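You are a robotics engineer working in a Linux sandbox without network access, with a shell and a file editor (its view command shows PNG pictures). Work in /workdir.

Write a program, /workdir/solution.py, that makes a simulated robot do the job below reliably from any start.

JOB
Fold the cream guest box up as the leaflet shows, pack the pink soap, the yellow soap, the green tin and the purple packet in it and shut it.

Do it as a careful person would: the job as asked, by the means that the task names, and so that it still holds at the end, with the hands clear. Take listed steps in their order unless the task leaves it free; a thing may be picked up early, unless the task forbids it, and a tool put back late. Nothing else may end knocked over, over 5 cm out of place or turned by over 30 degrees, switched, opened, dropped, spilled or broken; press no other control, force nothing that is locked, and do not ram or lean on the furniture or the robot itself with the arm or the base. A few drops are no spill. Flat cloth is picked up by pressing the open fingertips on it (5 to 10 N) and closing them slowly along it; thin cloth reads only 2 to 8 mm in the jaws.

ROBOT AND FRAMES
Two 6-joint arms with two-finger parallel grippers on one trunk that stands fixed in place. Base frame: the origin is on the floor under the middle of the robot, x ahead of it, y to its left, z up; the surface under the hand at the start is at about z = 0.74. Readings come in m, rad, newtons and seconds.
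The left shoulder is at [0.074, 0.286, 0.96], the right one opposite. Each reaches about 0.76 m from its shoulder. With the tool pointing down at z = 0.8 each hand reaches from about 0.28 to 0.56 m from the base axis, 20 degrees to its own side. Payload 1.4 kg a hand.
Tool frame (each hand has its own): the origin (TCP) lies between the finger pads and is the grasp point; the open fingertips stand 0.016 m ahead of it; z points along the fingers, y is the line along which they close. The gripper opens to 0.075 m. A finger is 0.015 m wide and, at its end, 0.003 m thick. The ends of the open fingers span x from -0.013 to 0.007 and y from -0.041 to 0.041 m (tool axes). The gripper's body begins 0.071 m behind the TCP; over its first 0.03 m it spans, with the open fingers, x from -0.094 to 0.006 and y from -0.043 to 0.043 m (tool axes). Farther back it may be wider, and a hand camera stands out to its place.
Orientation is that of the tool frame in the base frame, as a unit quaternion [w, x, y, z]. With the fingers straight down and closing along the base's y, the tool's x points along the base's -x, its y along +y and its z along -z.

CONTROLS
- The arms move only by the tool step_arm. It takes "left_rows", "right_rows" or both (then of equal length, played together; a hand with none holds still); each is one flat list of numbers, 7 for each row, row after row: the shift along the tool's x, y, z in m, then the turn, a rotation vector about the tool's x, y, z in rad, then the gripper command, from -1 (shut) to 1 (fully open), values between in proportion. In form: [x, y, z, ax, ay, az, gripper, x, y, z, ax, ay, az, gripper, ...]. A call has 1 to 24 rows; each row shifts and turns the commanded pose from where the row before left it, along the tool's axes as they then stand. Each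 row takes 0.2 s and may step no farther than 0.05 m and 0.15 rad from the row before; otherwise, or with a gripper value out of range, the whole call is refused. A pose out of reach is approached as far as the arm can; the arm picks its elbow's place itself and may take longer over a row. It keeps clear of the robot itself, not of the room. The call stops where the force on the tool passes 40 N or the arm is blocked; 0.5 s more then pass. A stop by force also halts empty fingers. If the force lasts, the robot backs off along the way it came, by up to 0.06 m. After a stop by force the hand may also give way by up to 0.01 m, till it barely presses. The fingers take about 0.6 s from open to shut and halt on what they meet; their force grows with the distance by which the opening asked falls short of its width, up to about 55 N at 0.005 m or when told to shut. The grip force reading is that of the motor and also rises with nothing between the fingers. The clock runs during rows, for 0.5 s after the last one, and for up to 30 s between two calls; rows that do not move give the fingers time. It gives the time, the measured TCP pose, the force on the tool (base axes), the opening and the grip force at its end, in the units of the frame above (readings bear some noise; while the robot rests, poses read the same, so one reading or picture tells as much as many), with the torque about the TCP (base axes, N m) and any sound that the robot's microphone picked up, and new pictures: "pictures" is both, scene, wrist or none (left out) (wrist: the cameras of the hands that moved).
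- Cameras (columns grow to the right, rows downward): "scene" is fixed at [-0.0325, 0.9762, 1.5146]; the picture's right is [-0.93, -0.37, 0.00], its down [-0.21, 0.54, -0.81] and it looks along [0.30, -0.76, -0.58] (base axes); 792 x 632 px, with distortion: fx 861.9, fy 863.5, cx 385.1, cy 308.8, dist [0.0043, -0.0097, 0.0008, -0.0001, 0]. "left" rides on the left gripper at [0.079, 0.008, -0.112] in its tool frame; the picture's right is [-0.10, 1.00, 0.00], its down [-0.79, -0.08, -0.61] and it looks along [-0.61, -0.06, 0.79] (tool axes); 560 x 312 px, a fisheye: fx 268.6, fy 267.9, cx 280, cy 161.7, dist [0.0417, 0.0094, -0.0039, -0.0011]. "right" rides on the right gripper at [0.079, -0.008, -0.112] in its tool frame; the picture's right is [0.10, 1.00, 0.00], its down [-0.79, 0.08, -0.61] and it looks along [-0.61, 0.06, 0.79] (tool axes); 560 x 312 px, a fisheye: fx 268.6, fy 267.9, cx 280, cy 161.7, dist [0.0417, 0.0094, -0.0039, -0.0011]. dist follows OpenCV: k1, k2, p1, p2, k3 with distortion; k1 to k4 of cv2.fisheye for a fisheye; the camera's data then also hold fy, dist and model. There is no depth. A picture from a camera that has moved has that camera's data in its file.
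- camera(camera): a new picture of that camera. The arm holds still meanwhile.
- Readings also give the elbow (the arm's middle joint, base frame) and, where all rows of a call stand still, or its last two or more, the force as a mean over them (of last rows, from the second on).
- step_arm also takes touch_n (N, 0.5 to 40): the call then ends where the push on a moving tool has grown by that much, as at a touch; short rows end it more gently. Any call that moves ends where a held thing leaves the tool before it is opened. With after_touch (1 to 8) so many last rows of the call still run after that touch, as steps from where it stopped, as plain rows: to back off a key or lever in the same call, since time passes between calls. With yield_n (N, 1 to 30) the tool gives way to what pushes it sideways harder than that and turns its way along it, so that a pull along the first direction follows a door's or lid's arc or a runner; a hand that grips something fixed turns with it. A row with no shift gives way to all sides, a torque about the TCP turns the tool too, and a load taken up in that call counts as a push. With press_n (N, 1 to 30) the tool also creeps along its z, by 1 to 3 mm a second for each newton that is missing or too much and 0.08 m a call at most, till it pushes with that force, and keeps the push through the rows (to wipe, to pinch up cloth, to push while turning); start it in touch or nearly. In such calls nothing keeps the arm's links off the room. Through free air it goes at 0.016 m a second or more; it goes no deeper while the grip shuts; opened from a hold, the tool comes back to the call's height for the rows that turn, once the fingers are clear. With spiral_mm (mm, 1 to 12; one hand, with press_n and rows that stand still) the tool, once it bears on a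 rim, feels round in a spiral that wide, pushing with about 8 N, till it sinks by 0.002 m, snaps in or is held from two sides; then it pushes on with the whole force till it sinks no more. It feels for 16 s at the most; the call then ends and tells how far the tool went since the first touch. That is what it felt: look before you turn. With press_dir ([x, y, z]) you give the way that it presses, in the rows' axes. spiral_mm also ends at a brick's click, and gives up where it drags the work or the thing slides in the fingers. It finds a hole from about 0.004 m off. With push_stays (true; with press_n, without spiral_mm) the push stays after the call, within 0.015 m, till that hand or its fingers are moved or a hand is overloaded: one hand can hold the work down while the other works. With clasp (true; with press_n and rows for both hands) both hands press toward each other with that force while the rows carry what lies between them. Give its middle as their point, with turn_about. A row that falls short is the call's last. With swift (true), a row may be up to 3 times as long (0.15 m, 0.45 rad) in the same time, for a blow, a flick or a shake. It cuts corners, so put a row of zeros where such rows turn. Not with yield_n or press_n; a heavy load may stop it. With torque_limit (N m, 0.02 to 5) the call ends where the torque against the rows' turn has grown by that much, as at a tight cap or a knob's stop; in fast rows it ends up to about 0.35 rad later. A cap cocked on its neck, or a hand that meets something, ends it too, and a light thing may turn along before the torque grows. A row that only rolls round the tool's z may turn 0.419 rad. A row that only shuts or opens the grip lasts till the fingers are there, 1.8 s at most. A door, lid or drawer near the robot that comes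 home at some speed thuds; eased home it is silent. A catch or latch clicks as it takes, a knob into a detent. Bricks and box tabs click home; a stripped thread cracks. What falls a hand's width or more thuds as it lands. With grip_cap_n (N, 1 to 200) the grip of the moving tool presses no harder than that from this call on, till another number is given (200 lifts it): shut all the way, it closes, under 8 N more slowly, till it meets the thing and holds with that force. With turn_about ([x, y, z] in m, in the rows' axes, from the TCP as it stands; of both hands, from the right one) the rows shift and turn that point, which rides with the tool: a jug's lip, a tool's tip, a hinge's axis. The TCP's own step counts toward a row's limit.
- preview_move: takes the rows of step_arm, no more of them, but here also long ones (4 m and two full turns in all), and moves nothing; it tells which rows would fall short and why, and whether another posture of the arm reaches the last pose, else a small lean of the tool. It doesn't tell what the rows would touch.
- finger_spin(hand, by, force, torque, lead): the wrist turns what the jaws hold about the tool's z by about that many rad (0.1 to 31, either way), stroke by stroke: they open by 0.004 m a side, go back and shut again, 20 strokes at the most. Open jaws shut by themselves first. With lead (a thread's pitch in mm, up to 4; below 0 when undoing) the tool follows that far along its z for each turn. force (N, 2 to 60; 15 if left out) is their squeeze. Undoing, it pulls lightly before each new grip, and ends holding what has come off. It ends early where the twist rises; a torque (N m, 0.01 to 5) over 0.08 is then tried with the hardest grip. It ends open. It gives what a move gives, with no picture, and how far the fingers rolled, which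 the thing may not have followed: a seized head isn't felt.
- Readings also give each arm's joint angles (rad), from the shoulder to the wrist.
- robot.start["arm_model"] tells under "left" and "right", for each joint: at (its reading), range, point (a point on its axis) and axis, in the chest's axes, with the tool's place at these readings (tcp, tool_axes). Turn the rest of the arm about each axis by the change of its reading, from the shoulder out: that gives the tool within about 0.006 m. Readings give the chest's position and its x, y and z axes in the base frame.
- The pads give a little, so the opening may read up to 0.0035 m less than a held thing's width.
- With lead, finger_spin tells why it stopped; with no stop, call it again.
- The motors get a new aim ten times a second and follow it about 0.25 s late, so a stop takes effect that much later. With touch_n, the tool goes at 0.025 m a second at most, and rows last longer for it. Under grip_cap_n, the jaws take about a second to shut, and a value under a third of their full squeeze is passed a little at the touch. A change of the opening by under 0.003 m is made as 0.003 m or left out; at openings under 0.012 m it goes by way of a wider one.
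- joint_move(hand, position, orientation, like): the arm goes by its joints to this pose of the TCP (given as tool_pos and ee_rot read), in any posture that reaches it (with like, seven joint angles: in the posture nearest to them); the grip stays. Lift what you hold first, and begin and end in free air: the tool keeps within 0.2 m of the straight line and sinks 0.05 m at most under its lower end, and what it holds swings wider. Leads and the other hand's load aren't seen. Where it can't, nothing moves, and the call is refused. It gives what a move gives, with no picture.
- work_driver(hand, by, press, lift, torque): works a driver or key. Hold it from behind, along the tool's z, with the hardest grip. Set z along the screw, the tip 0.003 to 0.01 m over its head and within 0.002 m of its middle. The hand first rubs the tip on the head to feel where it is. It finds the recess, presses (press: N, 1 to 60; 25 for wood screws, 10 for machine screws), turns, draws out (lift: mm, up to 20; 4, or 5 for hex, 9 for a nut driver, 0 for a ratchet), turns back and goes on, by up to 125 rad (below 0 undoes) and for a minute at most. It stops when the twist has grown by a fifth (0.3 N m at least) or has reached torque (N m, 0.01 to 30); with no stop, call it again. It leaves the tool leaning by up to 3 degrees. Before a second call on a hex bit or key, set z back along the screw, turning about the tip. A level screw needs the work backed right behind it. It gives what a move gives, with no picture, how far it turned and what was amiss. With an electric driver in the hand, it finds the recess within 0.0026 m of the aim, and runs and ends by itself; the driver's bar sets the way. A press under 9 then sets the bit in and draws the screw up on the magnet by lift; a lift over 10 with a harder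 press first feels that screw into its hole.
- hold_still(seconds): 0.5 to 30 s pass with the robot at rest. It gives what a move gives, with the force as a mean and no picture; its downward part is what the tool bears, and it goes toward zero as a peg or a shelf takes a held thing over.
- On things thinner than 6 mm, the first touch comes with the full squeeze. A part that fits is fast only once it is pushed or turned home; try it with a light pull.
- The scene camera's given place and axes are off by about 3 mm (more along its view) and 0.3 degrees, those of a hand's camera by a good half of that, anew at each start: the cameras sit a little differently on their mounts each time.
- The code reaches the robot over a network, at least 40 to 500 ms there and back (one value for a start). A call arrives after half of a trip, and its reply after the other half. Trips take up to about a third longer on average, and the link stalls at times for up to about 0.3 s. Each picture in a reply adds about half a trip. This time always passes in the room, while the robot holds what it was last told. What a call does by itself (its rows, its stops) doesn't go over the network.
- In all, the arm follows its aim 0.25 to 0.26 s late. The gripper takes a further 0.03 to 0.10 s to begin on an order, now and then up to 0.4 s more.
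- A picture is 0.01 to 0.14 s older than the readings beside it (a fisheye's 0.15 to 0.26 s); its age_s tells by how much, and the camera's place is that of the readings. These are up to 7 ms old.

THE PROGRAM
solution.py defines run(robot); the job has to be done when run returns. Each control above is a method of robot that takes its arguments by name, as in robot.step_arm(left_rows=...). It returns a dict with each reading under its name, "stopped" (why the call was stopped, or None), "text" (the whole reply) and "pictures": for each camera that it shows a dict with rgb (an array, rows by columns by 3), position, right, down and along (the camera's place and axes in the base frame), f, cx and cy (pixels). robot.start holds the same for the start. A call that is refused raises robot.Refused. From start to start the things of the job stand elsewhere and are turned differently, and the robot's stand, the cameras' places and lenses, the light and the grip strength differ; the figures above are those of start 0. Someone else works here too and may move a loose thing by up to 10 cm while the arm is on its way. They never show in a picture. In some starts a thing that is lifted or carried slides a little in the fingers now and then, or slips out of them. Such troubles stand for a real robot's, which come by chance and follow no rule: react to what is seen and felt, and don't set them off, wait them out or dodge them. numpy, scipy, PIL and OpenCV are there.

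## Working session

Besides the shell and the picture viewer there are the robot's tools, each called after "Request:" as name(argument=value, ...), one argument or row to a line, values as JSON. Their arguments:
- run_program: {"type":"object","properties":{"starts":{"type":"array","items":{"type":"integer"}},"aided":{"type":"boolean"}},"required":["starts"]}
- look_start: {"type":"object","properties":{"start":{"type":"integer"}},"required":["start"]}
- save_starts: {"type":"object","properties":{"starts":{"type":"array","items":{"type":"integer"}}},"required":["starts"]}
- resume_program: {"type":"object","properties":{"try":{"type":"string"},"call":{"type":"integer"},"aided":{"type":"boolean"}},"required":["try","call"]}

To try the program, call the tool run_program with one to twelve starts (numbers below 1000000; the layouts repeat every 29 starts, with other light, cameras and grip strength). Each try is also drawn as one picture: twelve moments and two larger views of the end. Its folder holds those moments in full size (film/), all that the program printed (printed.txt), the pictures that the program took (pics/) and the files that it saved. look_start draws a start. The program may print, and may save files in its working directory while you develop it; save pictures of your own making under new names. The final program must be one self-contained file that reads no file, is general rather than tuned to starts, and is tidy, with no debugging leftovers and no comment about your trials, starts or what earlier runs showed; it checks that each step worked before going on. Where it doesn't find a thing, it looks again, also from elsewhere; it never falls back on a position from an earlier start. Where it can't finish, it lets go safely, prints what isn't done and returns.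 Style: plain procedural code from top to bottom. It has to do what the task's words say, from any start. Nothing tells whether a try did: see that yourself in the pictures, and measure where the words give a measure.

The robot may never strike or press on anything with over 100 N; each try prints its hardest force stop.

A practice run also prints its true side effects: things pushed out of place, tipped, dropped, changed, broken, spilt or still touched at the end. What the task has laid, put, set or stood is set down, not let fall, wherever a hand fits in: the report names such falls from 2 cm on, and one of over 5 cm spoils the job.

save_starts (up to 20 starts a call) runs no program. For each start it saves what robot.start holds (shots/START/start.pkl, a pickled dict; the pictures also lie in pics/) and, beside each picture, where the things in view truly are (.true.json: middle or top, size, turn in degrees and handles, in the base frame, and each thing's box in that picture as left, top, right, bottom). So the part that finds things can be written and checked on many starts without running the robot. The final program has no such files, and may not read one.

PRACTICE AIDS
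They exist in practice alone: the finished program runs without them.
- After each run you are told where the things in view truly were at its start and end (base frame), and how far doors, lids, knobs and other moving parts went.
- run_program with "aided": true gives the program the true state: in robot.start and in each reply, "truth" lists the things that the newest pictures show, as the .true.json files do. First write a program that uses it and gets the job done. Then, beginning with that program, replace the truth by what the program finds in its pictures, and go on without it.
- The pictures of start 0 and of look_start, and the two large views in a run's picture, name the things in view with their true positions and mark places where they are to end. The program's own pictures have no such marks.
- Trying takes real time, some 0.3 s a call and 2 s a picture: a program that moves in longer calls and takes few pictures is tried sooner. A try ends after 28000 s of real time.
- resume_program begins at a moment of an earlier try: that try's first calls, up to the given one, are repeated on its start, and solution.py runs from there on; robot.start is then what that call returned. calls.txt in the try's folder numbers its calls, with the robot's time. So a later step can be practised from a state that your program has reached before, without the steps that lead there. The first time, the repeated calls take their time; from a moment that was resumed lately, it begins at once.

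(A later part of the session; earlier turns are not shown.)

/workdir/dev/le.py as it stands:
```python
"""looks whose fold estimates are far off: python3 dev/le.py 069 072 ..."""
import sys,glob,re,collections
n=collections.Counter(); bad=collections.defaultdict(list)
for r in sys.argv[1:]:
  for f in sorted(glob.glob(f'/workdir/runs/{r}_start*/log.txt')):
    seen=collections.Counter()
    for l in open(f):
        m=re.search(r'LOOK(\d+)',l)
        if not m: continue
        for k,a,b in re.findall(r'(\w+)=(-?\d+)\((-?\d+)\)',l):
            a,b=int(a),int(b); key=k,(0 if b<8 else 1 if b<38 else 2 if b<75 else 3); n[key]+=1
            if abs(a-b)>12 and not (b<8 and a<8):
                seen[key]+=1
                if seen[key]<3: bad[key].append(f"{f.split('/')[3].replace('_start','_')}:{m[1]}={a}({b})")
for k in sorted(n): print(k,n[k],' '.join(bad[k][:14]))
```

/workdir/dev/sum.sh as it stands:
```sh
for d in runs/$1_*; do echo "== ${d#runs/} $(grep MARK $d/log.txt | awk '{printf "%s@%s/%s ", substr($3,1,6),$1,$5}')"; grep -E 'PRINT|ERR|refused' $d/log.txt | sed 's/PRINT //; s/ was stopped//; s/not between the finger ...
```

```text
truly, parts that move: cream guest box left front ear turns from 90 (shut) to 0 (open) degrees: -0 at the start, -11.9 to 146.8 on the way, 89.5 at the end; cream guest box inner wall turns from 90 (shut) to 0 (open) degrees: 0 at the start, -0.2 to 108.6 on the way, 91.2 at the end; cream guest box wall top turns from 90 (shut) to 0 (open) degrees: -0 at the start, -0.1 to 98 on the way, 87.8 at the end; cream guest box front wall turns from 90 (shut) to 0 (open) degrees: -0 at the start, -0.5 to 89.8 on the way, 89.2 at the end; cream guest box left side turns from 90 (shut) to 0 (open) degrees: 0 at the start, 0 to 141.8 on the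 way, 89.7 at the end; cream guest box right front ear turns from 90 (shut) to 0 (open) degrees: -0 at the start, -27.8 to 147 on the way, 89.5 at the end; cream guest box left back ear turns from 90 (shut) to 0 (open) degrees: 0 at the start, -12.2 to 146.4 on the way, 89.3 at the end; cream guest box right side turns from 90 (shut) to 0 (open) degrees: 0 at the start, 0 to 148.1 on the way, 89.7 at the end

start 178: the program ran to its end; ended at 1581 s after 813 calls; force stops 1, the hardest at 40 N; side effects: none; picture: runs/076_start178/film.png
truly, at the start (base frame, m): cream guest box middle [0.478, 0.199, 0.741], turned -18.0 degrees; pink soap middle [0.398, -0.18, 0.756], turned 12.0 degrees; cream guest box inside top [0.479, 0.201, 0.743], turned -18.0 degrees; yellow soap middle [0.48, -0.163, 0.756], turned 12.0 degrees; green tin middle [0.383, -0.105, 0.755], turned 12.0 degrees; purple packet middle [0.465, -0.088, 0.756], turned 12.0 degrees; cream guest box left front ear middle [0.351, 0.148, 0.741], turned to -0.0 degrees (shut 90.0, open 0.0); cream guest box left side middle [0.377, 0.232, 0.741], turned to 0.0 degrees (shut 90.0, open 0.0); damp guest towel middle [0.502, -0.622, 0.775], its own corners [[0.593, -0.591, 0.763], [0.494, -0.536, 0.763], [0.344, -0.714, 0.763], [0.599, -0.728, 0.764]], 49% lying open; cream guest box front wall middle [0.452, 0.117, 0.741], turned to -0.0 degrees (shut 90.0, open 0.0); cream guest box left back ear middle [0.404, 0.313, 0.741], turned to 0.0 degrees (shut 90.0, open 0.0); cream guest box wall top middle [0.445, 0.095, 0.741], turned to -0.0 degrees (shut 90.0, open 0.0); muddy handkerchief middle [0.147, -0.582, 0.761], its own corners [[0.267, -0.502, 0.761], [0.074, -0.462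, 0.761], [0.033, -0.657, 0.761], [0.226, -0.697, 0.761]], 100% lying open; cream guest box inner wall middle [0.438, 0.074, 0.741], turned to 0.0 degrees (shut 90.0, open 0.0); cream guest box back wall middle [0.505, 0.281, 0.741], turned to -0.0 degrees (shut 90.0, open 0.0); cream guest box left lid wing middle [0.439, 0.39, 0.741], turned to 0.0 degrees (shut 90.0, open 0.0)
truly, at the end (base frame, m): cream guest box middle [0.383, 0.084, 0.741], turned -1.0 degrees; cream guest box inside top [0.383, 0.086, 0.743], turned -1.0 degrees; cherry wood tray middle [0.432, -0.134, 0.746], turned 12.0 degrees; cream guest box wall top middle [0.382, 0.02, 0.781], turned to 86.6 degrees (shut 90.0, open 0.0); cream guest box back wall middle [0.384, 0.152, 0.761], turned to 87.0 degrees (shut 90.0, open 0.0); cream guest box left front ear middle [0.32, 0.022, 0.761], turned to 89.5 degrees (shut 90.0, open 0.0); cream guest box front wall middle [0.382, 0.017, 0.761], turned to 89.2 degrees (shut 90.0, open 0.0); cream guest box inner wall middle [0.382, 0.024, 0.762], turned to 92.3 degrees (shut 90.0, open 0.0); cream guest box left lid wing middle [0.302, 0.091, 0.763], turned to 94.5 degrees (shut 90.0, open 0.0); cream guest box lid middle [0.383, 0.091, 0.777], turned to 96.0 degrees (shut 90.0, open 0.0); cream guest box left side middle [0.297, 0.086, 0.761], turned to 89.7 degrees (shut 90.0, open 0.0); muddy handkerchief middle [0.147, -0.582, 0.761], its own corners [[0.267, -0.502, 0.761], [0.074, -0.462, 0.761], [0.033, -0.657, 0.761], [0.226, -0.697, 0.761]], 100% lying open; cream guest box right lid wing middle [0.465, 0.088, 0.763], turned to 90.4 degrees (shut 90.0, open 0.0); cream guest box right side middle [0.47, 0.082, 0.761], turned to 89.7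 degrees (shut 90.0, open 0.0); damp guest towel middle [0.502, -0.622, 0.775], its own corners [[0.593, -0.591, 0.763], [0.494, -0.536, 0.763], [0.344, -0.714, 0.763], [0.599, -0.728, 0.764]], 49% lying open
truly, parts that move: cream guest box left front ear turns from 90 (shut) to 0 (open) degrees: -0 at the start, -13.6 to 147 on the way, 89.5 at the end; cream guest box left side turns from 90 (shut) to 0 (open) degrees: 0 at the start, 0 to 142.6 on the way, 89.7 at the end; cream guest box front wall turns from 90 (shut) to 0 (open) degrees: -0 at the start, -1.6 to 90.6 on the way, 89.2 at the end; cream guest box left back ear turns from 90 (shut) to 0 (open) degrees: 0 at the start, -13.9 to 146.5 on the way, 89.3 at the end; cream guest box wall top turns from 90 (shut) to 0 (open) degrees: -0 at the start, -0.2 to 98.3 on the way, 86.6 at the end; cream guest box inner wall turns from 90 (shut) to 0 (open) degrees: 0 at the start, -5.5 to 110 on the way, 92.3 at the end; cream guest box back wall turns from 90 (shut) to 0 (open) degrees: -0 at the start, -0.2 to 90.7 on the way, 87 at the end; cream guest box left lid wing turns from 90 (shut) to 0 (open) degrees: 0 at the start, 0 to 159.3 on the way, 94.5 at the end

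start 180: the program ran to its end; ended at 1448 s after 749 calls; force stops 0; side effects: none; picture: runs/076_start180/film.png
truly, at the start (base frame, m): cream guest box middle [0.41, 0.105, 0.741], turned 7.0 degrees; pink soap middle [0.299, -0.165, 0.756], turned -81.0 degrees; cream guest box inside top [0.409, 0.107, 0.743], turned 7.0 degrees; yellow soap middle [0.313, -0.248, 0.756], turned -81.0 degrees; green tin middle [0.374, -0.153, 0.755], turned -81.0 degrees; purple packet middle [0.388, -0.236, 0.756], turned -81.0 degrees; cream guest box left side middle [0.304, 0.093, 0.741], turned to 0.0 degrees (shut 90.0, open 0.0); cream guest box left front ear middle [0.315, 0.006, 0.741], turned to -0.0 degrees (shut 90.0, open 0.0); cherry wood tray middle [0.343, -0.2, 0.746], turned -81.0 degrees; cream guest box left back ear middle [0.294, 0.178, 0.741], turned to 0.0 degrees (shut 90.0, open 0.0); cream guest box front wall middle [0.42, 0.02, 0.741], turned to -0.0 degrees (shut 90.0, open 0.0); cream guest box wall top middle [0.422, -0.003, 0.741], turned to -0.0 degrees (shut 90.0, open 0.0); cream guest box inner wall middle [0.425, -0.025, 0.741], turned to 0.0 degrees (shut 90.0, open 0.0); cream guest box back wall middle [0.399, 0.191, 0.741], turned to -0.0 degrees (shut 90.0, open 0.0); cream guest box left lid wing middle [0.294, 0.262, 0.741], turned to 0.0 degrees (shut 90.0, open 0.0); cream guest box lid middle [0.39, 0.271, 0.741], turned to 0.0 degrees (shut 90.0, open 0.0)
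truly, at the end (base frame, m): cream guest box middle [0.365, 0.089, 0.741], turned -2.0 degrees; cream guest box inside top [0.365, 0.09, 0.743], turned -2.0 degrees; cherry wood tray middle [0.344, -0.2, 0.746], turned -81.0 degrees; cream guest box wall top middle [0.362, 0.025, 0.781], turned to 86.1 degrees (shut 90.0, open 0.0); cream guest box left front ear middle [0.3, 0.028, 0.761], turned to 89.5 degrees (shut 90.0, open 0.0); cream guest box front wall middle [0.362, 0.022, 0.761], turned to 89.2 degrees (shut 90.0, open 0.0); cream guest box inner wall middle [0.362, 0.029, 0.762], turned to 92.8 degrees (shut 90.0, open 0.0); cream guest box back wall middle [0.368, 0.156, 0.761], turned to 87.0 degrees (shut 90.0, open 0.0); cream guest box left lid wing middle [0.283, 0.097, 0.763], turned to 90.9 degrees (shut 90.0, open 0.0); cream guest box lid middle [0.365, 0.096, 0.777], turned to 96.1 degrees (shut 90.0, open 0.0); cream guest box left side middle [0.278, 0.092, 0.761], turned to 89.7 degrees (shut 90.0, open 0.0); cream guest box right side middle [0.451, 0.085, 0.761], turned to 89.7 degrees (shut 90.0, open 0.0)
truly, parts that move: cream guest box left side turns from 90 (shut) to 0 (open) degrees: 0 at the start, 0 to 143.1 on the way, 89.7 at the end; cream guest box left front ear turns from 90 (shut) to 0 (open) degrees: -0 at the start, -14.6 to 146.5 on the way, 89.5 at the end; cream guest box left back ear turns from 90 (shut) to 0 (open) degrees: 0 at the start, -14.9 to 147 on the way, 89.4 at the end; cream guest box front wall turns from 90 (shut) to 0 (open) degrees: -0 at the start, -1.3 to 90.2 on the way, 89.2 at the end; cream guest box wall top turns from 90 (shut) to 0 (open) degrees: -0 at the start, -0.2 to 98.1 on the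 way, 86.1 at the end; cream guest box inner wall turns from 90 (shut) to 0 (open) degrees: 0 at the start, -1.5 to 109.5 on the way, 92.8 at the end; cream guest box back wall turns from 90 (shut) to 0 (open) degrees: -0 at the start, -0.3 to 90.7 on the way, 87 at the end; cream guest box left lid wing turns from 90 (shut) to 0 (open) degrees: 0 at the start, 0 to 161.5 on the way, 90.9 at the end

start 181: the program ran to its end; ended at 1170 s after 690 calls; force stops 0; side effects: none; picture: runs/076_start181/film.png
truly, at the start (base frame, m): cream guest box middle [0.403, 0.089, 0.741], turned 25.0 degrees; pink soap middle [0.398, -0.178, 0.756], turned -123.0 degrees; cream guest box inside top [0.403, 0.091, 0.743], turned 25.0 degrees; yellow soap middle [0.352, -0.249, 0.756], turned -123.0 degrees; green tin middle [0.462, -0.219, 0.755], turned -123.0 degrees; purple packet middle [0.416, -0.29, 0.756], turned -123.0 degrees; cream guest box left side middle [0.307, 0.045, 0.741], turned to 0.0 degrees (shut 90.0, open 0.0); cream guest box left back ear middle [0.272, 0.123, 0.741], turned to 0.0 degrees (shut 90.0, open 0.0); cream guest box back wall middle [0.368, 0.168, 0.741], turned to -0.0 degrees (shut 90.0, open 0.0); cherry wood tray middle [0.407, -0.234, 0.746], turned -123.0 degrees; cream guest box left front ear middle [0.344, -0.034, 0.741], turned to -0.0 degrees (shut 90.0, open 0.0); cream guest box front wall middle [0.439, 0.011, 0.741], turned to -0.0 degrees (shut 90.0, open 0.0); cream guest box left lid wing middle [0.245, 0.203, 0.741], turned to 0.0 degrees (shut 90.0, open 0.0); cream guest box wall top middle [0.449, -0.01, 0.741], turned to -0.0 degrees (shut 90.0, open 0.0); cream guest box lid middle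 [0.334, 0.241, 0.741], turned to 0.0 degrees (shut 90.0, open 0.0); cream guest box inner wall middle [0.458, -0.03, 0.741], turned to 0.0 degrees (shut 90.0, open 0.0)
truly, at the end (base frame, m): cream guest box middle [0.362, 0.086, 0.741], turned -4.0 degrees; cream guest box inside top [0.362, 0.088, 0.743], turned -4.0 degrees; cherry wood tray middle [0.407, -0.234, 0.746], turned -123.0 degrees; cream guest box wall top middle [0.358, 0.022, 0.781], turned to 89.3 degrees (shut 90.0, open 0.0); cream guest box front wall middle [0.358, 0.019, 0.761], turned to 89.2 degrees (shut 90.0, open 0.0); cream guest box left front ear middle [0.296, 0.026, 0.761], turned to 89.5 degrees (shut 90.0, open 0.0); cream guest box inner wall middle [0.358, 0.026, 0.761], turned to 89.6 degrees (shut 90.0, open 0.0); cream guest box left back ear middle [0.302, 0.153, 0.761], turned to 89.4 degrees (shut 90.0, open 0.0); cream guest box back wall middle [0.366, 0.153, 0.761], turned to 87.0 degrees (shut 90.0, open 0.0); cream guest box lid middle [0.362, 0.093, 0.777], turned to 96.0 degrees (shut 90.0, open 0.0); cream guest box left side middle [0.275, 0.091, 0.761], turned to 89.7 degrees (shut 90.0, open 0.0); cream guest box left lid wing middle [0.282, 0.096, 0.763], turned to 96.1 degrees (shut 90.0, open 0.0); cream guest box right side middle [0.448, 0.08, 0.761], turned to 89.7 degrees (shut 90.0, open 0.0)
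truly, parts that move: cream guest box left side turns from 90 (shut) to 0 (open) degrees: 0 at the start, 0 to 143.4 on the way, 89.7 at the end; cream guest box left back ear turns from 90 (shut) to 0 (open) degrees: 0 at the start, -16.5 to 146.9 on the way, 89.4 at the end; cream guest box back wall turns from 90 (shut) to 0 (open) degrees: -0 at the start, -0.2 to 90.7 on the way, 87 at the end; cream guest box left front ear turns from 90 (shut) to 0 (open) degrees: -0 at the start, -16 to 146.7 on the way, 89.5 at the end; cream guest box front wall turns from 90 (shut) to 0 (open) degrees: -0 at the start, -1.1 to 90.7 on the way, 89.2 at the end; cream guest box left lid wing turns from 90 (shut) to 0 (open) degrees: 0 at the start, 0 to 161.9 on the way, 96.1 at the end; cream guest box wall top turns from 90 (shut) to 0 (open) degrees: -0 at the start, -0.1 to 98.2 on the way, 89.3 at the end; cream guest box lid turns from 90 (shut) to 0 (open) degrees: 0 at the start, -4 to 96 on the way, 96 at the end

start 182: the program ran to its end; ended at 1427 s after 738 calls; force stops 0; side effects: none; picture: runs/076_start182/film.png
truly, at the start (base frame, m): cream guest box middle [0.444, 0.159, 0.741], turned -32.0 degrees; pink soap middle [0.426, -0.166, 0.756], turned 71.0 degrees; cream guest box inside top [0.444, 0.161, 0.743], turned -32.0 degrees; yellow soap middle [0.453, -0.087, 0.756], turned 71.0 degrees; green tin middle [0.354, -0.142, 0.755], turned 71.0 degrees; purple packet middle [0.381, -0.062, 0.756], turned 71.0 degrees; cherry wood tray middle [0.404, -0.114, 0.746], turned 71.0 degrees; cream guest box left front ear middle [0.308, 0.14, 0.741], turned to -0.0 degrees (shut 90.0, open 0.0); cream guest box left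 side middle [0.353, 0.215, 0.741], turned to 0.0 degrees (shut 90.0, open 0.0); cream guest box inner wall middle [0.375, 0.047, 0.741], turned to 0.0 degrees (shut 90.0, open 0.0); cream guest box front wall middle [0.399, 0.086, 0.741], turned to -0.0 degrees (shut 90.0, open 0.0); cream guest box wall top middle [0.387, 0.066, 0.741], turned to -0.0 degrees (shut 90.0, open 0.0); cream guest box left back ear middle [0.398, 0.288, 0.741], turned to 0.0 degrees (shut 90.0, open 0.0); cream guest box right front ear middle [0.488, 0.03, 0.741], turned to -0.0 degrees (shut 90.0, open 0.0); cream guest box back wall middle [0.489, 0.233, 0.741], turned to -0.0 degrees (shut 90.0, open 0.0); cream guest box right side middle [0.534, 0.104, 0.741], turned to 0.0 degrees (shut 90.0, open 0.0)
truly, at the end (base frame, m): cream guest box middle [0.371, 0.122, 0.741], turned 0.0 degrees; cream guest box inside top [0.371, 0.124, 0.743], turned 0.0 degrees; cherry wood tray middle [0.404, -0.114, 0.746], turned 71.0 degrees; cream guest box back wall middle [0.372, 0.19, 0.761], turned to 87.0 degrees (shut 90.0, open 0.0); cream guest box left lid wing middle [0.29, 0.128, 0.763], turned to 94.2 degrees (shut 90.0, open 0.0); cream guest box lid middle [0.371, 0.129, 0.777], turned to 96.1 degrees (shut 90.0, open 0.0); cream guest box wall top middle [0.371, 0.058, 0.781], turned to 88.0 degrees (shut 90.0, open 0.0); cream guest box left side middle [0.285, 0.122, 0.761], turned to 89.7 degrees (shut 90.0, open 0.0); cream guest box left front ear middle [0.309, 0.059, 0.761], turned to 89.5 degrees (shut 90.0, open 0.0); cream guest box front wall middle [0.371, 0.055, 0.761], turned to 89.2 degrees (shut 90.0, open 0.0); cream guest box inner wall middle [0.371, 0.062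, 0.762], turned to 90.9 degrees (shut 90.0, open 0.0); cream guest box right side middle [0.458, 0.122, 0.761], turned to 89.7 degrees (shut 90.0, open 0.0); muddy handkerchief middle [0.097, -0.582, 0.761], its own corners [[0.217, -0.502, 0.761], [0.024, -0.462, 0.761], [-0.017, -0.657, 0.761], [0.176, -0.697, 0.761]], 100% lying open; damp guest towel middle [0.452, -0.622, 0.775], its own corners [[0.543, -0.591, 0.763], [0.444, -0.536, 0.763], [0.294, -0.714, 0.763], [0.549, -0.728, 0.764]], 49% lying open
truly, parts that move: cream guest box left front ear turns from 90 (shut) to 0 (open) degrees: -0 at the start, -16.6 to 147 on the way, 89.5 at the end; cream guest box left side turns from 90 (shut) to 0 (open) degrees: 0 at the start, 0 to 143.6 on the way, 89.7 at the end; cream guest box inner wall turns from 90 (shut) to 0 (open) degrees: 0 at the start, -2.3 to 106 on the way, 90.9 at the end; cream guest box front wall turns from 90 (shut) to 0 (open) degrees: -0 at the start, -1.6 to 90.2 on the way, 89.2 at the end; cream guest box wall top turns from 90 (shut) to 0 (open) degrees: -0 at the start, -0.3 to 98.4 on the way, 88 at the end; cream guest box left back ear turns from 90 (shut) to 0 (open) degrees: 0 at the start, -17 to 146.4 on the way, 89.3 at the end; cream guest box right front ear turns from 90 (shut) to 0 (open) degrees: -0 at the start, -17.8 to 147.2 on the way, 89.5 at the end; cream guest box back wall turns from 90 (shut) to 0 (open) degrees: -0 at the start, -0.2 to 90.7 on the way, 87 at the end

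start 183: the program ran to its end; ended at 1248 s after 716 calls; force stops 0; side effects: green tin was let fall 3 cm into its place; picture: runs/076_start183/film.png
truly, at the start (base frame, m): cream guest box middle [0.519, 0.1, 0.741], turned 77.0 degrees; pink soap middle [0.52, -0.294, 0.756], turned 78.0 degrees; cream guest box inside top [0.517, 0.1, 0.743], turned 77.0 degrees; yellow soap middle [0.537, -0.212, 0.756], turned 78.0 degrees; green tin middle [0.446, -0.279, 0.755], turned 78.0 degrees; purple packet middle [0.463, -0.196, 0.756], turned 78.0 degrees; cream guest box left lid wing middle [0.332, 0.044, 0.741], turned to 0.0 degrees (shut 90.0, open 0.0); cream guest box lid flap middle [0.281, 0.154, 0.741], turned to 0.0 degrees (shut 90.0, open 0.0); muddy handkerchief middle [0.147, -0.632, 0.761], its own corners [[0.267, -0.552, 0.761], [0.074, -0.512, 0.761], [0.033, -0.707, 0.761], [0.226, -0.747, 0.761]], 100% lying open; cream guest box lid middle [0.356, 0.137, 0.741], turned to 0.0 degrees (shut 90.0, open 0.0); cream guest box left back ear middle [0.412, 0.016, 0.741], turned to 0.0 degrees (shut 90.0, open 0.0); cream guest box back wall middle [0.435, 0.119, 0.741], turned to -0.0 degrees (shut 90.0, open 0.0); cream guest box right lid wing middle [0.375, 0.232, 0.741], turned to 0.0 degrees (shut 90.0, open 0.0); cream guest box left side middle [0.495, -0.004, 0.741], turned to 0.0 degrees (shut 90.0, open 0.0); cream guest box right back ear middle [0.459, 0.222, 0.741], turned to 0.0 degrees (shut 90.0, open 0.0); damp guest towel middle [0.502, -0.672, 0.775], its own corners [[0.593, -0.641, 0.763], [0.494, -0.586, 0.763], [0.344, -0.764, 0.763], [0.599, -0.778, 0.764]], 49% lying open
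truly, at the end (base frame, m): cream guest box middle [0.372, 0.082, 0.741], turned -3.0 degrees; pink soap middle [0.331, 0.121, 0.754], turned 105.0 degrees; cream guest box inside top [0.373, 0.083, 0.743], turned -3.0 degrees; yellow soap middle [0.346, 0.068, 0.754], turned 105.0 degrees; green tin middle [0.453, -0.28, 0.766], turned 78.0 degrees; purple packet middle [0.463, -0.196, 0.756], turned 78.0 degrees; cream guest box lid flap middle [0.382, 0.245, 0.881], turned to 55.1 degrees (shut 90.0, open 0.0); cream guest box left lid wing middle [0.299, 0.208, 0.828], turned to 94.8 degrees (shut 90.0, open 0.0); cream guest box lid middle [0.38, 0.213, 0.818], turned to 10.1 degrees (shut 90.0, open 0.0); cherry wood tray middle [0.491, -0.245, 0.746], turned 78.0 degrees; cream guest box right lid wing middle [0.462, 0.199, 0.828], turned to 89.4 degrees (shut 90.0, open 0.0); cream guest box wall top middle [0.369, 0.018, 0.781], turned to 89.9 degrees (shut 90.0, open 0.0); cream guest box front wall middle [0.369, 0.015, 0.761], turned to 89.2 degrees (shut 90.0, open 0.0); cream guest box left front ear middle [0.306, 0.022, 0.761], turned to 89.5 degrees (shut 90.0, open 0.0); cream guest box left back ear middle [0.312, 0.15, 0.761], turned to 86.9 degrees (shut 90.0, open 0.0); cream guest box back wall middle [0.377, 0.162, 0.755], turned to 43.1 degrees (shut 90.0, open 0.0)
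truly, parts that move: cream guest box left lid wing turns from 90 (shut) to 0 (open) degrees: 0 at the start, 0 to 158.7 on the way, 94.8 at the end; cream guest box lid flap turns from 90 (shut) to 0 (open) degrees: 0 at the start, 0 to 108.9 on the way, 55.1 at the end; cream guest box lid turns from 90 (shut) to 0 (open) degrees: 0 at the start, -0.4 to 26 on the way, 10.1 at the end; cream guest box left back ear turns from 90 (shut) to 0 (open) degrees: 0 at the start, -8.2 to 146.1 on the way, 86.9 at the end; cream guest box back wall turns from 90 (shut) to 0 (open) degrees: -0 at the start, -0.2 to 90.7 on the way, 43.1 at the end; cream guest box right lid wing turns from 90 (shut) to 0 (open) degrees: 0 at the start, 0 to 167.9 on the way, 89.4 at the end; cream guest box left side turns from 90 (shut) to 0 (open) degrees: 0 at the start, 0 to 139.9 on the way, 88.9 at the end; cream guest box right back ear turns from 90 (shut) to 0 (open) degrees: 0 at the start, -28.8 to 146.6 on the way, 87.2 at the end

start 184: the program ran to its end; ended at 1275 s after 785 calls; force stops 0; side effects: none; picture: runs/076_start184/film.png
truly, at the start (base frame, m): cream guest box middle [0.47, 0.163, 0.741], turned -173.0 degrees; pink soap middle [0.329, -0.213, 0.756], turned -16.0 degrees; cream guest box inside top [0.47, 0.161, 0.743], turned -173.0 degrees; yellow soap middle [0.409, -0.237, 0.756], turned -16.0 degrees; green tin middle [0.35, -0.14, 0.755], turned -16.0 degrees; purple packet middle [0.43, -0.164, 0.756], turned -16.0 degrees; cherry wood tray middle [0.38, -0.189, 0.746], turned -16.0 degrees; cream guest box right side middle [0.364, 0.15, 0.741], turned to 0.0 degrees (shut 90.0, open 0.0); cream guest box right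 back ear middle [0.375, 0.065, 0.741], turned to 0.0 degrees (shut 90.0, open 0.0); cream guest box right front ear middle [0.354, 0.237, 0.741], turned to -0.0 degrees (shut 90.0, open 0.0); cream guest box right lid wing middle [0.395, -0.018, 0.741], turned to 0.0 degrees (shut 90.0, open 0.0); cream guest box lid flap middle [0.499, -0.079, 0.741], turned to 0.0 degrees (shut 90.0, open 0.0); cream guest box back wall middle [0.48, 0.077, 0.741], turned to -0.0 degrees (shut 90.0, open 0.0); cream guest box front wall middle [0.459, 0.248, 0.741], turned to -0.0 degrees (shut 90.0, open 0.0); cream guest box lid middle [0.49, -0.003, 0.741], turned to 0.0 degrees (shut 90.0, open 0.0); cream guest box wall top middle [0.456, 0.271, 0.741], turned to -0.0 degrees (shut 90.0, open 0.0)
truly, at the end (base frame, m): cream guest box middle [0.371, 0.091, 0.741], turned -1.0 degrees; cream guest box inside top [0.371, 0.093, 0.743], turned -1.0 degrees; cherry wood tray middle [0.38, -0.189, 0.746], turned -16.0 degrees; cream guest box wall top middle [0.37, 0.028, 0.781], turned to 84.4 degrees (shut 90.0, open 0.0); cream guest box left front ear middle [0.308, 0.029, 0.761], turned to 89.5 degrees (shut 90.0, open 0.0); cream guest box back wall middle [0.373, 0.159, 0.761], turned to 87.0 degrees (shut 90.0, open 0.0); cream guest box front wall middle [0.37, 0.024, 0.761], turned to 89.2 degrees (shut 90.0, open 0.0); cream guest box inner wall middle [0.37, 0.031, 0.762], turned to 94.5 degrees (shut 90.0, open 0.0); cream guest box left lid wing middle [0.29, 0.098, 0.763], turned to 91.8 degrees (shut 90.0, open 0.0); cream guest box lid middle [0.372, 0.098, 0.777], turned to 96.1 degrees (shut 90.0, open 0.0); cream guest box left side middle [0.285, 0.093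, 0.761], turned to 89.7 degrees (shut 90.0, open 0.0); cream guest box right lid wing middle [0.453, 0.095, 0.763], turned to 89.9 degrees (shut 90.0, open 0.0); cream guest box right side middle [0.458, 0.089, 0.761], turned to 90.1 degrees (shut 90.0, open 0.0); muddy handkerchief middle [0.097, -0.582, 0.761], its own corners [[0.217, -0.502, 0.761], [0.024, -0.462, 0.761], [-0.017, -0.657, 0.761], [0.176, -0.697, 0.761]], 100% lying open; damp guest towel middle [0.452, -0.622, 0.775], its own corners [[0.543, -0.591, 0.763], [0.444, -0.536, 0.763], [0.294, -0.714, 0.763], [0.549, -0.728, 0.764]], 49% lying open
truly, parts that move: cream guest box right side turns from 90 (shut) to 0 (open) degrees: 0 at the start, 0 to 159 on the way, 90.1 at the end; cream guest box right back ear turns from 90 (shut) to 0 (open) degrees: 0 at the start, -66.8 to 146.2 on the way, 90 at the end; cream guest box right front ear turns from 90 (shut) to 0 (open) degrees: -0 at the start, -66.3 to 147 on the way, 89.5 at the end; cream guest box right lid wing turns from 90 (shut) to 0 (open) degrees: 0 at the start, 0 to 172 on the way, 89.9 at the end; cream guest box lid flap turns from 90 (shut) to 0 (open) degrees: 0 at the start, 0 to 103.5 on the way, 83.3 at the end; cream guest box back wall turns from 90 (shut) to 0 (open) degrees: -0 at the start, -0.5 to 90.7 on the way, 87 at the end; cream guest box front wall turns from 90 (shut) to 0 (open) degrees: -0 at the start, -1.9 to 90.7 on the way, 89.2 at the end; cream guest box lid turns from 90 (shut) to 0 (open) degrees: 0 at the start, -0.9 to 96.1 on the way, 96.1 at the end

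start 185: the program ran to its end; ended at 1493 s after 840 calls; force stops 0; side effects: none; picture: runs/076_start185/film.png
truly, at the start (base frame, m): cream guest box middle [0.55, 0.217, 0.741], turned 44.0 degrees; pink soap middle [0.386, -0.158, 0.756], turned -6.0 degrees; cream guest box inside top [0.549, 0.219, 0.743], turned 44.0 degrees; yellow soap middle [0.47, -0.167, 0.756], turned -6.0 degrees; green tin middle [0.394, -0.083, 0.755], turned -6.0 degrees; purple packet middle [0.477, -0.091, 0.756], turned -6.0 degrees; cream guest box left back ear middle [0.415, 0.206, 0.741], turned to 0.0 degrees (shut 90.0, open 0.0); cream guest box left lid wing middle [0.363, 0.274, 0.741], turned to 0.0 degrees (shut 90.0, open 0.0); cream guest box left side middle [0.473, 0.144, 0.741], turned to 0.0 degrees (shut 90.0, open 0.0); damp guest towel middle [0.502, -0.621, 0.775], its own corners [[0.594, -0.591, 0.763], [0.494, -0.536, 0.763], [0.344, -0.714, 0.763], [0.599, -0.728, 0.764]], 49% lying open; cream guest box back wall middle [0.491, 0.28, 0.741], turned to -0.0 degrees (shut 90.0, open 0.0); cream guest box lid middle [0.435, 0.338, 0.741], turned to 0.0 degrees (shut 90.0, open 0.0); muddy handkerchief middle [0.148, -0.582, 0.761], its own corners [[0.267, -0.502, 0.761], [0.074, -0.462, 0.761], [0.033, -0.657, 0.761], [0.226, -0.696, 0.761]], 100% lying open; cream guest box lid flap middle [0.382, 0.394, 0.741], turned to 0.0 degrees (shut 90.0, open 0.0); cream guest box left front ear middle [0.534, 0.081, 0.741], turned to -0.0 degrees (shut 90.0, open 0.0); cream guest box right lid wing middle [0.503, 0.407, 0.741], turned to 0.0 degrees (shut 90.0, open 0.0)
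truly, at the end (base frame, m): cream guest box middle [0.38, 0.093, 0.741], turned 2.0 degrees; cream guest box inside top [0.38, 0.094, 0.743], turned 2.0 degrees; cherry wood tray middle [0.432, -0.125, 0.746], turned -6.0 degrees; cream guest box left front ear middle [0.32, 0.027, 0.761], turned to 89.5 degrees (shut 90.0, open 0.0); cream guest box wall top middle [0.382, 0.029, 0.781], turned to 88.3 degrees (shut 90.0, open 0.0); cream guest box back wall middle [0.378, 0.16, 0.761], turned to 87.0 degrees (shut 90.0, open 0.0); cream guest box front wall middle [0.382, 0.026, 0.761], turned to 89.2 degrees (shut 90.0, open 0.0); cream guest box inner wall middle [0.382, 0.033, 0.762], turned to 90.7 degrees (shut 90.0, open 0.0); cream guest box lid middle [0.38, 0.1, 0.777], turned to 96.0 degrees (shut 90.0, open 0.0); cream guest box left lid wing middle [0.299, 0.095, 0.763], turned to 94.8 degrees (shut 90.0, open 0.0); cream guest box left side middle [0.294, 0.09, 0.761], turned to 89.7 degrees (shut 90.0, open 0.0); muddy handkerchief middle [0.148, -0.582, 0.761], its own corners [[0.267, -0.502, 0.761], [0.074, -0.462, 0.761], [0.033, -0.657, 0.761], [0.226, -0.696, 0.761]], 100% lying open; cream guest box right side middle [0.467, 0.096, 0.761], turned to 89.7 degrees (shut 90.0, open 0.0)
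truly, parts that move: cream guest box left back ear turns from 90 (shut) to 0 (open) degrees: 0 at the start, -13.1 to 147 on the way, 89.5 at the end; cream guest box left lid wing turns from 90 (shut) to 0 (open) degrees: 0 at the start, 0 to 166 on the way, 94.8 at the end; cream guest box left side turns from 90 (shut) to 0 (open) degrees: 0 at the start, 0 to 142.2 on the way, 89.7 at the end; cream guest box back wall turns from 90 (shut) to 0 (open) degrees: -0 at the start, -0.3 to 90.7 on the way, 87 at the end; cream guest box lid turns from 90 (shut) to 0 (open) degrees: 0 at the start, -1.2 to 96 on the way, 96 at the end; cream guest box lid flap turns from 90 (shut) to 0 (open) degrees: 0 at the start, 0 to 107.4 on the way, 83.3 at the end; cream guest box left front ear turns from 90 (shut) to 0 (open) degrees: -0 at the start, -12.8 to 146.4 on the way, 89.5 at the end; cream guest box right lid wing turns from 90 (shut) to 0 (open) degrees: 0 at the start, 0 to 171.7 on the way, 91.2 at the end

start 186: the program ran to its end; ended at 1244 s after 717 calls; force stops 0; side effects: none; picture: runs/076_start186/film.png
truly, at the start (base frame, m): cream guest box middle [0.382, 0.158, 0.741], turned 165.0 degrees; pink soap middle [0.391, -0.279, 0.756], turned 34.0 degrees; cream guest box inside top [0.382, 0.157, 0.743], turned 165.0 degrees; yellow soap middle [0.461, -0.232, 0.756], turned 34.0 degrees; green tin middle [0.349, -0.216, 0.755], turned 34.0 degrees; purple packet middle [0.419, -0.169, 0.756], turned 34.0 degrees; cherry wood tray middle [0.405, -0.224, 0.746], turned 34.0 degrees; cream guest box right lid wing middle [0.246, 0.018, 0.741], turned to 0.0 degrees (shut 90.0, open 0.0); cream guest box lid middle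 [0.34, -0.004, 0.741], turned to 0.0 degrees (shut 90.0, open 0.0); cream guest box right back ear middle [0.258, 0.102, 0.741], turned to 0.0 degrees (shut 90.0, open 0.0); cream guest box back wall middle [0.36, 0.075, 0.741], turned to -0.0 degrees (shut 90.0, open 0.0); cream guest box lid flap middle [0.32, -0.078, 0.741], turned to 0.0 degrees (shut 90.0, open 0.0); cream guest box right side middle [0.279, 0.185, 0.741], turned to 0.0 degrees (shut 90.0, open 0.0); cream guest box left lid wing middle [0.432, -0.03, 0.741], turned to 0.0 degrees (shut 90.0, open 0.0); cream guest box left back ear middle [0.463, 0.049, 0.741], turned to 0.0 degrees (shut 90.0, open 0.0); cream guest box left side middle [0.485, 0.131, 0.741], turned to 0.0 degrees (shut 90.0, open 0.0)
truly, at the end (base frame, m): cream guest box middle [0.374, 0.074, 0.741], turned -6.0 degrees; cream guest box inside top [0.374, 0.076, 0.743], turned -6.0 degrees; cherry wood tray middle [0.405, -0.224, 0.746], turned 34.0 degrees; cream guest box wall top middle [0.368, 0.011, 0.781], turned to 87.2 degrees (shut 90.0, open 0.0); cream guest box front wall middle [0.368, 0.007, 0.761], turned to 89.2 degrees (shut 90.0, open 0.0); cream guest box left front ear middle [0.306, 0.017, 0.761], turned to 89.5 degrees (shut 90.0, open 0.0); cream guest box inner wall middle [0.368, 0.015, 0.762], turned to 91.7 degrees (shut 90.0, open 0.0); cream guest box back wall middle [0.381, 0.141, 0.761], turned to 87.0 degrees (shut 90.0, open 0.0); cream guest box left lid wing middle [0.293, 0.087, 0.763], turned to 90.9 degrees (shut 90.0, open 0.0); cream guest box left side middle [0.288, 0.083, 0.761], turned to 89.7 degrees (shut 90.0, open 0.0); cream guest box lid middle [0.375, 0.081, 0.777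], turned to 96.1 degrees (shut 90.0, open 0.0); cream guest box right side middle [0.46, 0.065, 0.761], turned to 89.7 degrees (shut 90.0, open 0.0); cream guest box right lid wing middle [0.456, 0.071, 0.763], turned to 90.2 degrees (shut 90.0, open 0.0); damp guest towel middle [0.402, -0.672, 0.775], its own corners [[0.493, -0.641, 0.763], [0.394, -0.586, 0.763], [0.244, -0.764, 0.763], [0.499, -0.778, 0.764]], 49% lying open
truly, parts that move: cream guest box right lid wing turns from 90 (shut) to 0 (open) degrees: 0 at the start, 0 to 165.5 on the way, 90.2 at the end; cream guest box lid turns from 90 (shut) to 0 (open) degrees: 0 at the start, -0.6 to 96.1 on the way, 96.1 at the end; cream guest box right back ear turns from 90 (shut) to 0 (open) degrees: 0 at the start, -21.5 to 147 on the way, 89.3 at the end; cream guest box back wall turns from 90 (shut) to 0 (open) degrees: -0 at the start, -0.3 to 90.7 on the way, 87 at the end; cream guest box lid flap turns from 90 (shut) to 0 (open) degrees: 0 at the start, 0 to 107.7 on the way, 83.3 at the end; cream guest box right side turns from 90 (shut) to 0 (open) degrees: 0 at the start, 0 to 145.4 on the way, 89.7 at the end; cream guest box left lid wing turns from 90 (shut) to 0 (open) degrees: 0 at the start, 0 to 160.8 on the way, 90.9 at the end; cream guest box left back ear turns from 90 (shut) to 0 (open) degrees: 0 at the start, -7.2 to 146.6 on the way, 89.4 at the end

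start 193: the program ran to its end; ended at 1155 s after 655 calls; force stops 0; side effects: none; picture: runs/076_start193/film.png
truly, at the start (base frame, m): cream guest box middle [0.505, 0.178, 0.741], turned -4.0 degrees; pink soap middle [0.417, -0.152, 0.756], turned 69.0 degrees; cream guest box inside top [0.505, 0.179, 0.743], turned -4.0 degrees; yellow soap middle [0.446, -0.073, 0.756], turned 69.0 degrees; green tin middle [0.346, -0.125, 0.755], turned 69.0 degrees; purple packet middle [0.375, -0.046, 0.756], turned 69.0 degrees; cream guest box left front ear middle [0.393, 0.098, 0.741], turned to -0.0 degrees (shut 90.0, open 0.0); cream guest box left side middle [0.399, 0.185, 0.741], turned to 0.0 degrees (shut 90.0, open 0.0); cherry wood tray middle [0.396, -0.099, 0.746], turned 69.0 degrees; cream guest box left back ear middle [0.405, 0.27, 0.741], turned to 0.0 degrees (shut 90.0, open 0.0); cream guest box front wall middle [0.499, 0.091, 0.741], turned to -0.0 degrees (shut 90.0, open 0.0); cream guest box wall top middle [0.497, 0.069, 0.741], turned to -0.0 degrees (shut 90.0, open 0.0); cream guest box inner wall middle [0.495, 0.046, 0.741], turned to 0.0 degrees (shut 90.0, open 0.0); cream guest box back wall middle [0.511, 0.264, 0.741], turned to -0.0 degrees (shut 90.0, open 0.0); cream guest box left lid wing middle [0.421, 0.354, 0.741], turned to 0.0 degrees (shut 90.0, open 0.0); cream guest box lid middle [0.517, 0.344, 0.741], turned to 0.0 degrees (shut 90.0, open 0.0)
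truly, at the end (base frame, m): cream guest box middle [0.39, 0.206, 0.742], turned 3.0 degrees; pink soap middle [0.417, -0.152, 0.756], turned 69.0 degrees; cream guest box inside top [0.39, 0.208, 0.743], turned 3.0 degrees; yellow soap middle [0.446, -0.073, 0.756], turned 69.0 degrees; green tin middle [0.346, -0.125, 0.755], turned 69.0 degrees; purple packet middle [0.375, -0.046, 0.756], turned 69.0 degrees; cream guest box left lid wing middle [0.285, 0.371, 0.742], turned to 0.0 degrees (shut 90.0, open 0.0); cream guest box lid flap middle [0.378, 0.449, 0.742], turned to 0.0 degrees (shut 90.0, open 0.0); cream guest box lid middle [0.382, 0.373, 0.742], turned to -0.1 degrees (shut 90.0, open 0.0); cream guest box left back ear middle [0.321, 0.267, 0.762], turned to 87.0 degrees (shut 90.0, open 0.0); cherry wood tray middle [0.396, -0.099, 0.746], turned 69.0 degrees; cream guest box back wall middle [0.386, 0.292, 0.742], turned to 0.0 degrees (shut 90.0, open 0.0); cream guest box right lid wing middle [0.478, 0.38, 0.742], turned to 0.3 degrees (shut 90.0, open 0.0); cream guest box right back ear middle [0.452, 0.273, 0.762], turned to 86.9 degrees (shut 90.0, open 0.0); cream guest box left side middle [0.302, 0.202, 0.761], turned to 85.8 degrees (shut 90.0, open 0.0); cream guest box right side middle [0.478, 0.21, 0.761], turned to 86.3 degrees (shut 90.0, open 0.0)
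truly, parts that move: cream guest box left front ear turns from 90 (shut) to 0 (open) degrees: -0 at the start, -16.5 to 147.5 on the way, 87.6 at the end; cream guest box left side turns from 90 (shut) to 0 (open) degrees: 0 at the start, 0 to 143.6 on the way, 85.8 at the end; cream guest box left back ear turns from 90 (shut) to 0 (open) degrees: 0 at the start, -17 to 146.6 on the way, 87 at the end; cream guest box front wall turns from 90 (shut) to 0 (open) degrees: -0 at the start, -1.6 to 13.7 on the way, 0 at the end; cream guest box wall top turns from 90 (shut) to 0 (open) degrees: -0 at the start, -0.1 to 53.1 on the way, 28.4 at the end; cream guest box inner wall turns from 90 (shut) to 0 (open) degrees: 0 at the start, 0 to 14.4 on the way, 2.6 at the end; cream guest box back wall turns from 90 (shut) to 0 (open) degrees: -0 at the start, -0.2 to 0.3 on the way, 0 at the end; cream guest box left lid wing turns from 90 (shut) to 0 (open) degrees: 0 at the start, 0 to 0 on the way, 0 at the end
```

```bash
cd /workdir; sh dev/sum.sh 076 190 14; python3 dev/le.py 076 | grep 076
```

```text
== 076_start170 fold_s@158/103 fold_s@255/162 fold_e@464/298 fold_e@533/322 fold_f@613/356 lock_f@686/406 lock_f@734/435 fold_w@798/475 fold_w@944/558 fold_l@1030/617 pack_t@1123/670 shut_l@1298/780 tuck_f@1317/788 
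      2 303 turn_up: the right side is nbf
      1 1367 the box is folded, packed and shut
== 076_start171 fold_s@172/122 fold_s@241/165 fold_e@340/234 fold_e@413/263 fold_f@491/297 lock_f@563/347 fold_w@622/384 fold_w@735/454 fold_l@818/513 pack_t@908/565 shut_l@1079/675 tuck_f@1098/683 
      1 1007 pack: the green tin has been moved
      1 1152 the box is folded, packed and shut
== 076_start172 fold_s@206/122 fold_s@285/165 fold_e@402/234 fold_e@474/258 fold_f@562/292 lock_f@644/341 fold_w@704/376 fold_w@858/459 fold_l@955/518 pack_t@1057/568 shut_l@1283/689 tuck_f@1304/697 
      1 1358 the box is folded, packed and shut
== 076_start178 fold_s@206/120 fold_s@288/163 fold_e@407/232 fold_e@482/256 fold_f@570/290 lock_f@655/340 lock_f@709/369 lock_f@838/424 fold_w@906/461 fold_w@1054/540 fold_l@1150/595 pack_t@1294/667 shut_l@1493/776 tuck_f@1515/784 
      1 1197 turn_up: stopped in row 3 (left hand): the force on the tool passed its limit at 40 N (the readings are from after the stop)
      1 1569 the box is folded, packed and shut
== 076_start180 fold_s@208/122 fold_s@289/164 fold_e@409/233 fold_e@500/267 fold_f@589/301 lock_f@676/351 lock_f@732/380 fold_w@800/417 fold_w@936/489 fold_l@1037/548 pack_t@1141/598 shut_l@1358/712 tuck_f@1380/720 
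      1 1435 the box is folded, packed and shut
== 076_start181 fold_s@156/106 fold_s@227/148 fold_e@328/216 fold_e@397/240 fold_f@478/274 lock_f@552/323 fold_w@620/368 fold_w@737/439 fold_l@819/494 pack_t@918/544 shut_l@1089/653 tuck_f@1109/661 
      1 1159 the box is folded, packed and shut
== 076_start182 fold_s@209/121 fold_s@293/164 fold_e@460/261 fold_e@536/285 fold_f@625/319 lock_f@711/367 fold_w@782/407 fold_w@919/477 fold_l@1021/536 pack_t@1125/585 shut_l@1336/701 tuck_f@1358/709 
      1 355 turn_up: the right side is nbf
      1 1414 the box is folded, packed and shut
== 076_start183 fold_s@188/125 fold_s@294/179 fold_e@393/243 fold_e@462/267 fold_f@543/301 lock_f@621/353 fold_w@676/388 fold_w@798/462 fold_l@887/521 pack_t@1005/573 
      1 1151 pack: the green tin is nbf
      2 1182 pack_thing is begun again: the green tin was not found
      1 1243 not done: shutting it (the green tin was not found)
== 076_start184 fold_s@172/122 fold_s@285/179 fold_e@385/248 fold_e@450/272 fold_f@528/306 lock_f@600/356 lock_f@656/394 fold_w@717/434 fold_w@852/520 fold_l@934/579 pack_t@1031/632 shut_l@1198/748 tuck_f@1217/756 
      1 1266 the box is folded, packed and shut
== 076_start185 fold_s@211/131 fold_s@287/173 fold_e@513/310 fold_e@584/334 fold_f@677/373 lock_f@757/424 fold_w@818/465 fold_w@1025/576 fold_l@1118/635 pack_t@1216/688 shut_l@1410/803 tuck_f@1430/811 
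      2 342 turn_up: the right side is nbf
      1 1482 the box is folded, packed and shut
== 076_start186 fold_s@195/125 fold_s@277/169 fold_e@387/240 fold_e@455/264 fold_f@538/298 lock_f@615/347 fold_w@683/390 fold_w@802/460 fold_l@891/519 pack_t@987/571 shut_l@1162/680 tuck_f@1182/688 
      1 1233 the box is folded, packed and shut
== 076_start193 fold_s@185/122 fold_s@262/166 fold_e@366/235 fold_e@434/259 fold_f@515/293 fold_f@756/435 fold_f@954/545 
      8 582 raise_front: out of reach
      1 740 fold_front is begun again: the tabs of the front wall did not lock
      8 782 raise_front: out of reach
      1 938 fold_front is begun again: the tabs of the front wall did not lock
      8 980 raise_front: out of reach
      1 1138 not done: shutting it (the tabs of the front wall did not lock)
('IW', 2) 5 076_170:32=73(58) 076_178:27=73(59) 076_180:27=73(59)
('IW', 3) 22 076_178:28=87(106) 076_178:29=89(105)
('WT', 2) 18 076_170:32=43(56) 076_178:28=91(70) 076_178:29=88(70) 076_180:27=42(55) 076_184:28=41(55)
('rw', 3) 69 076_182:45=104(90) 076_182:47=104(90)
```

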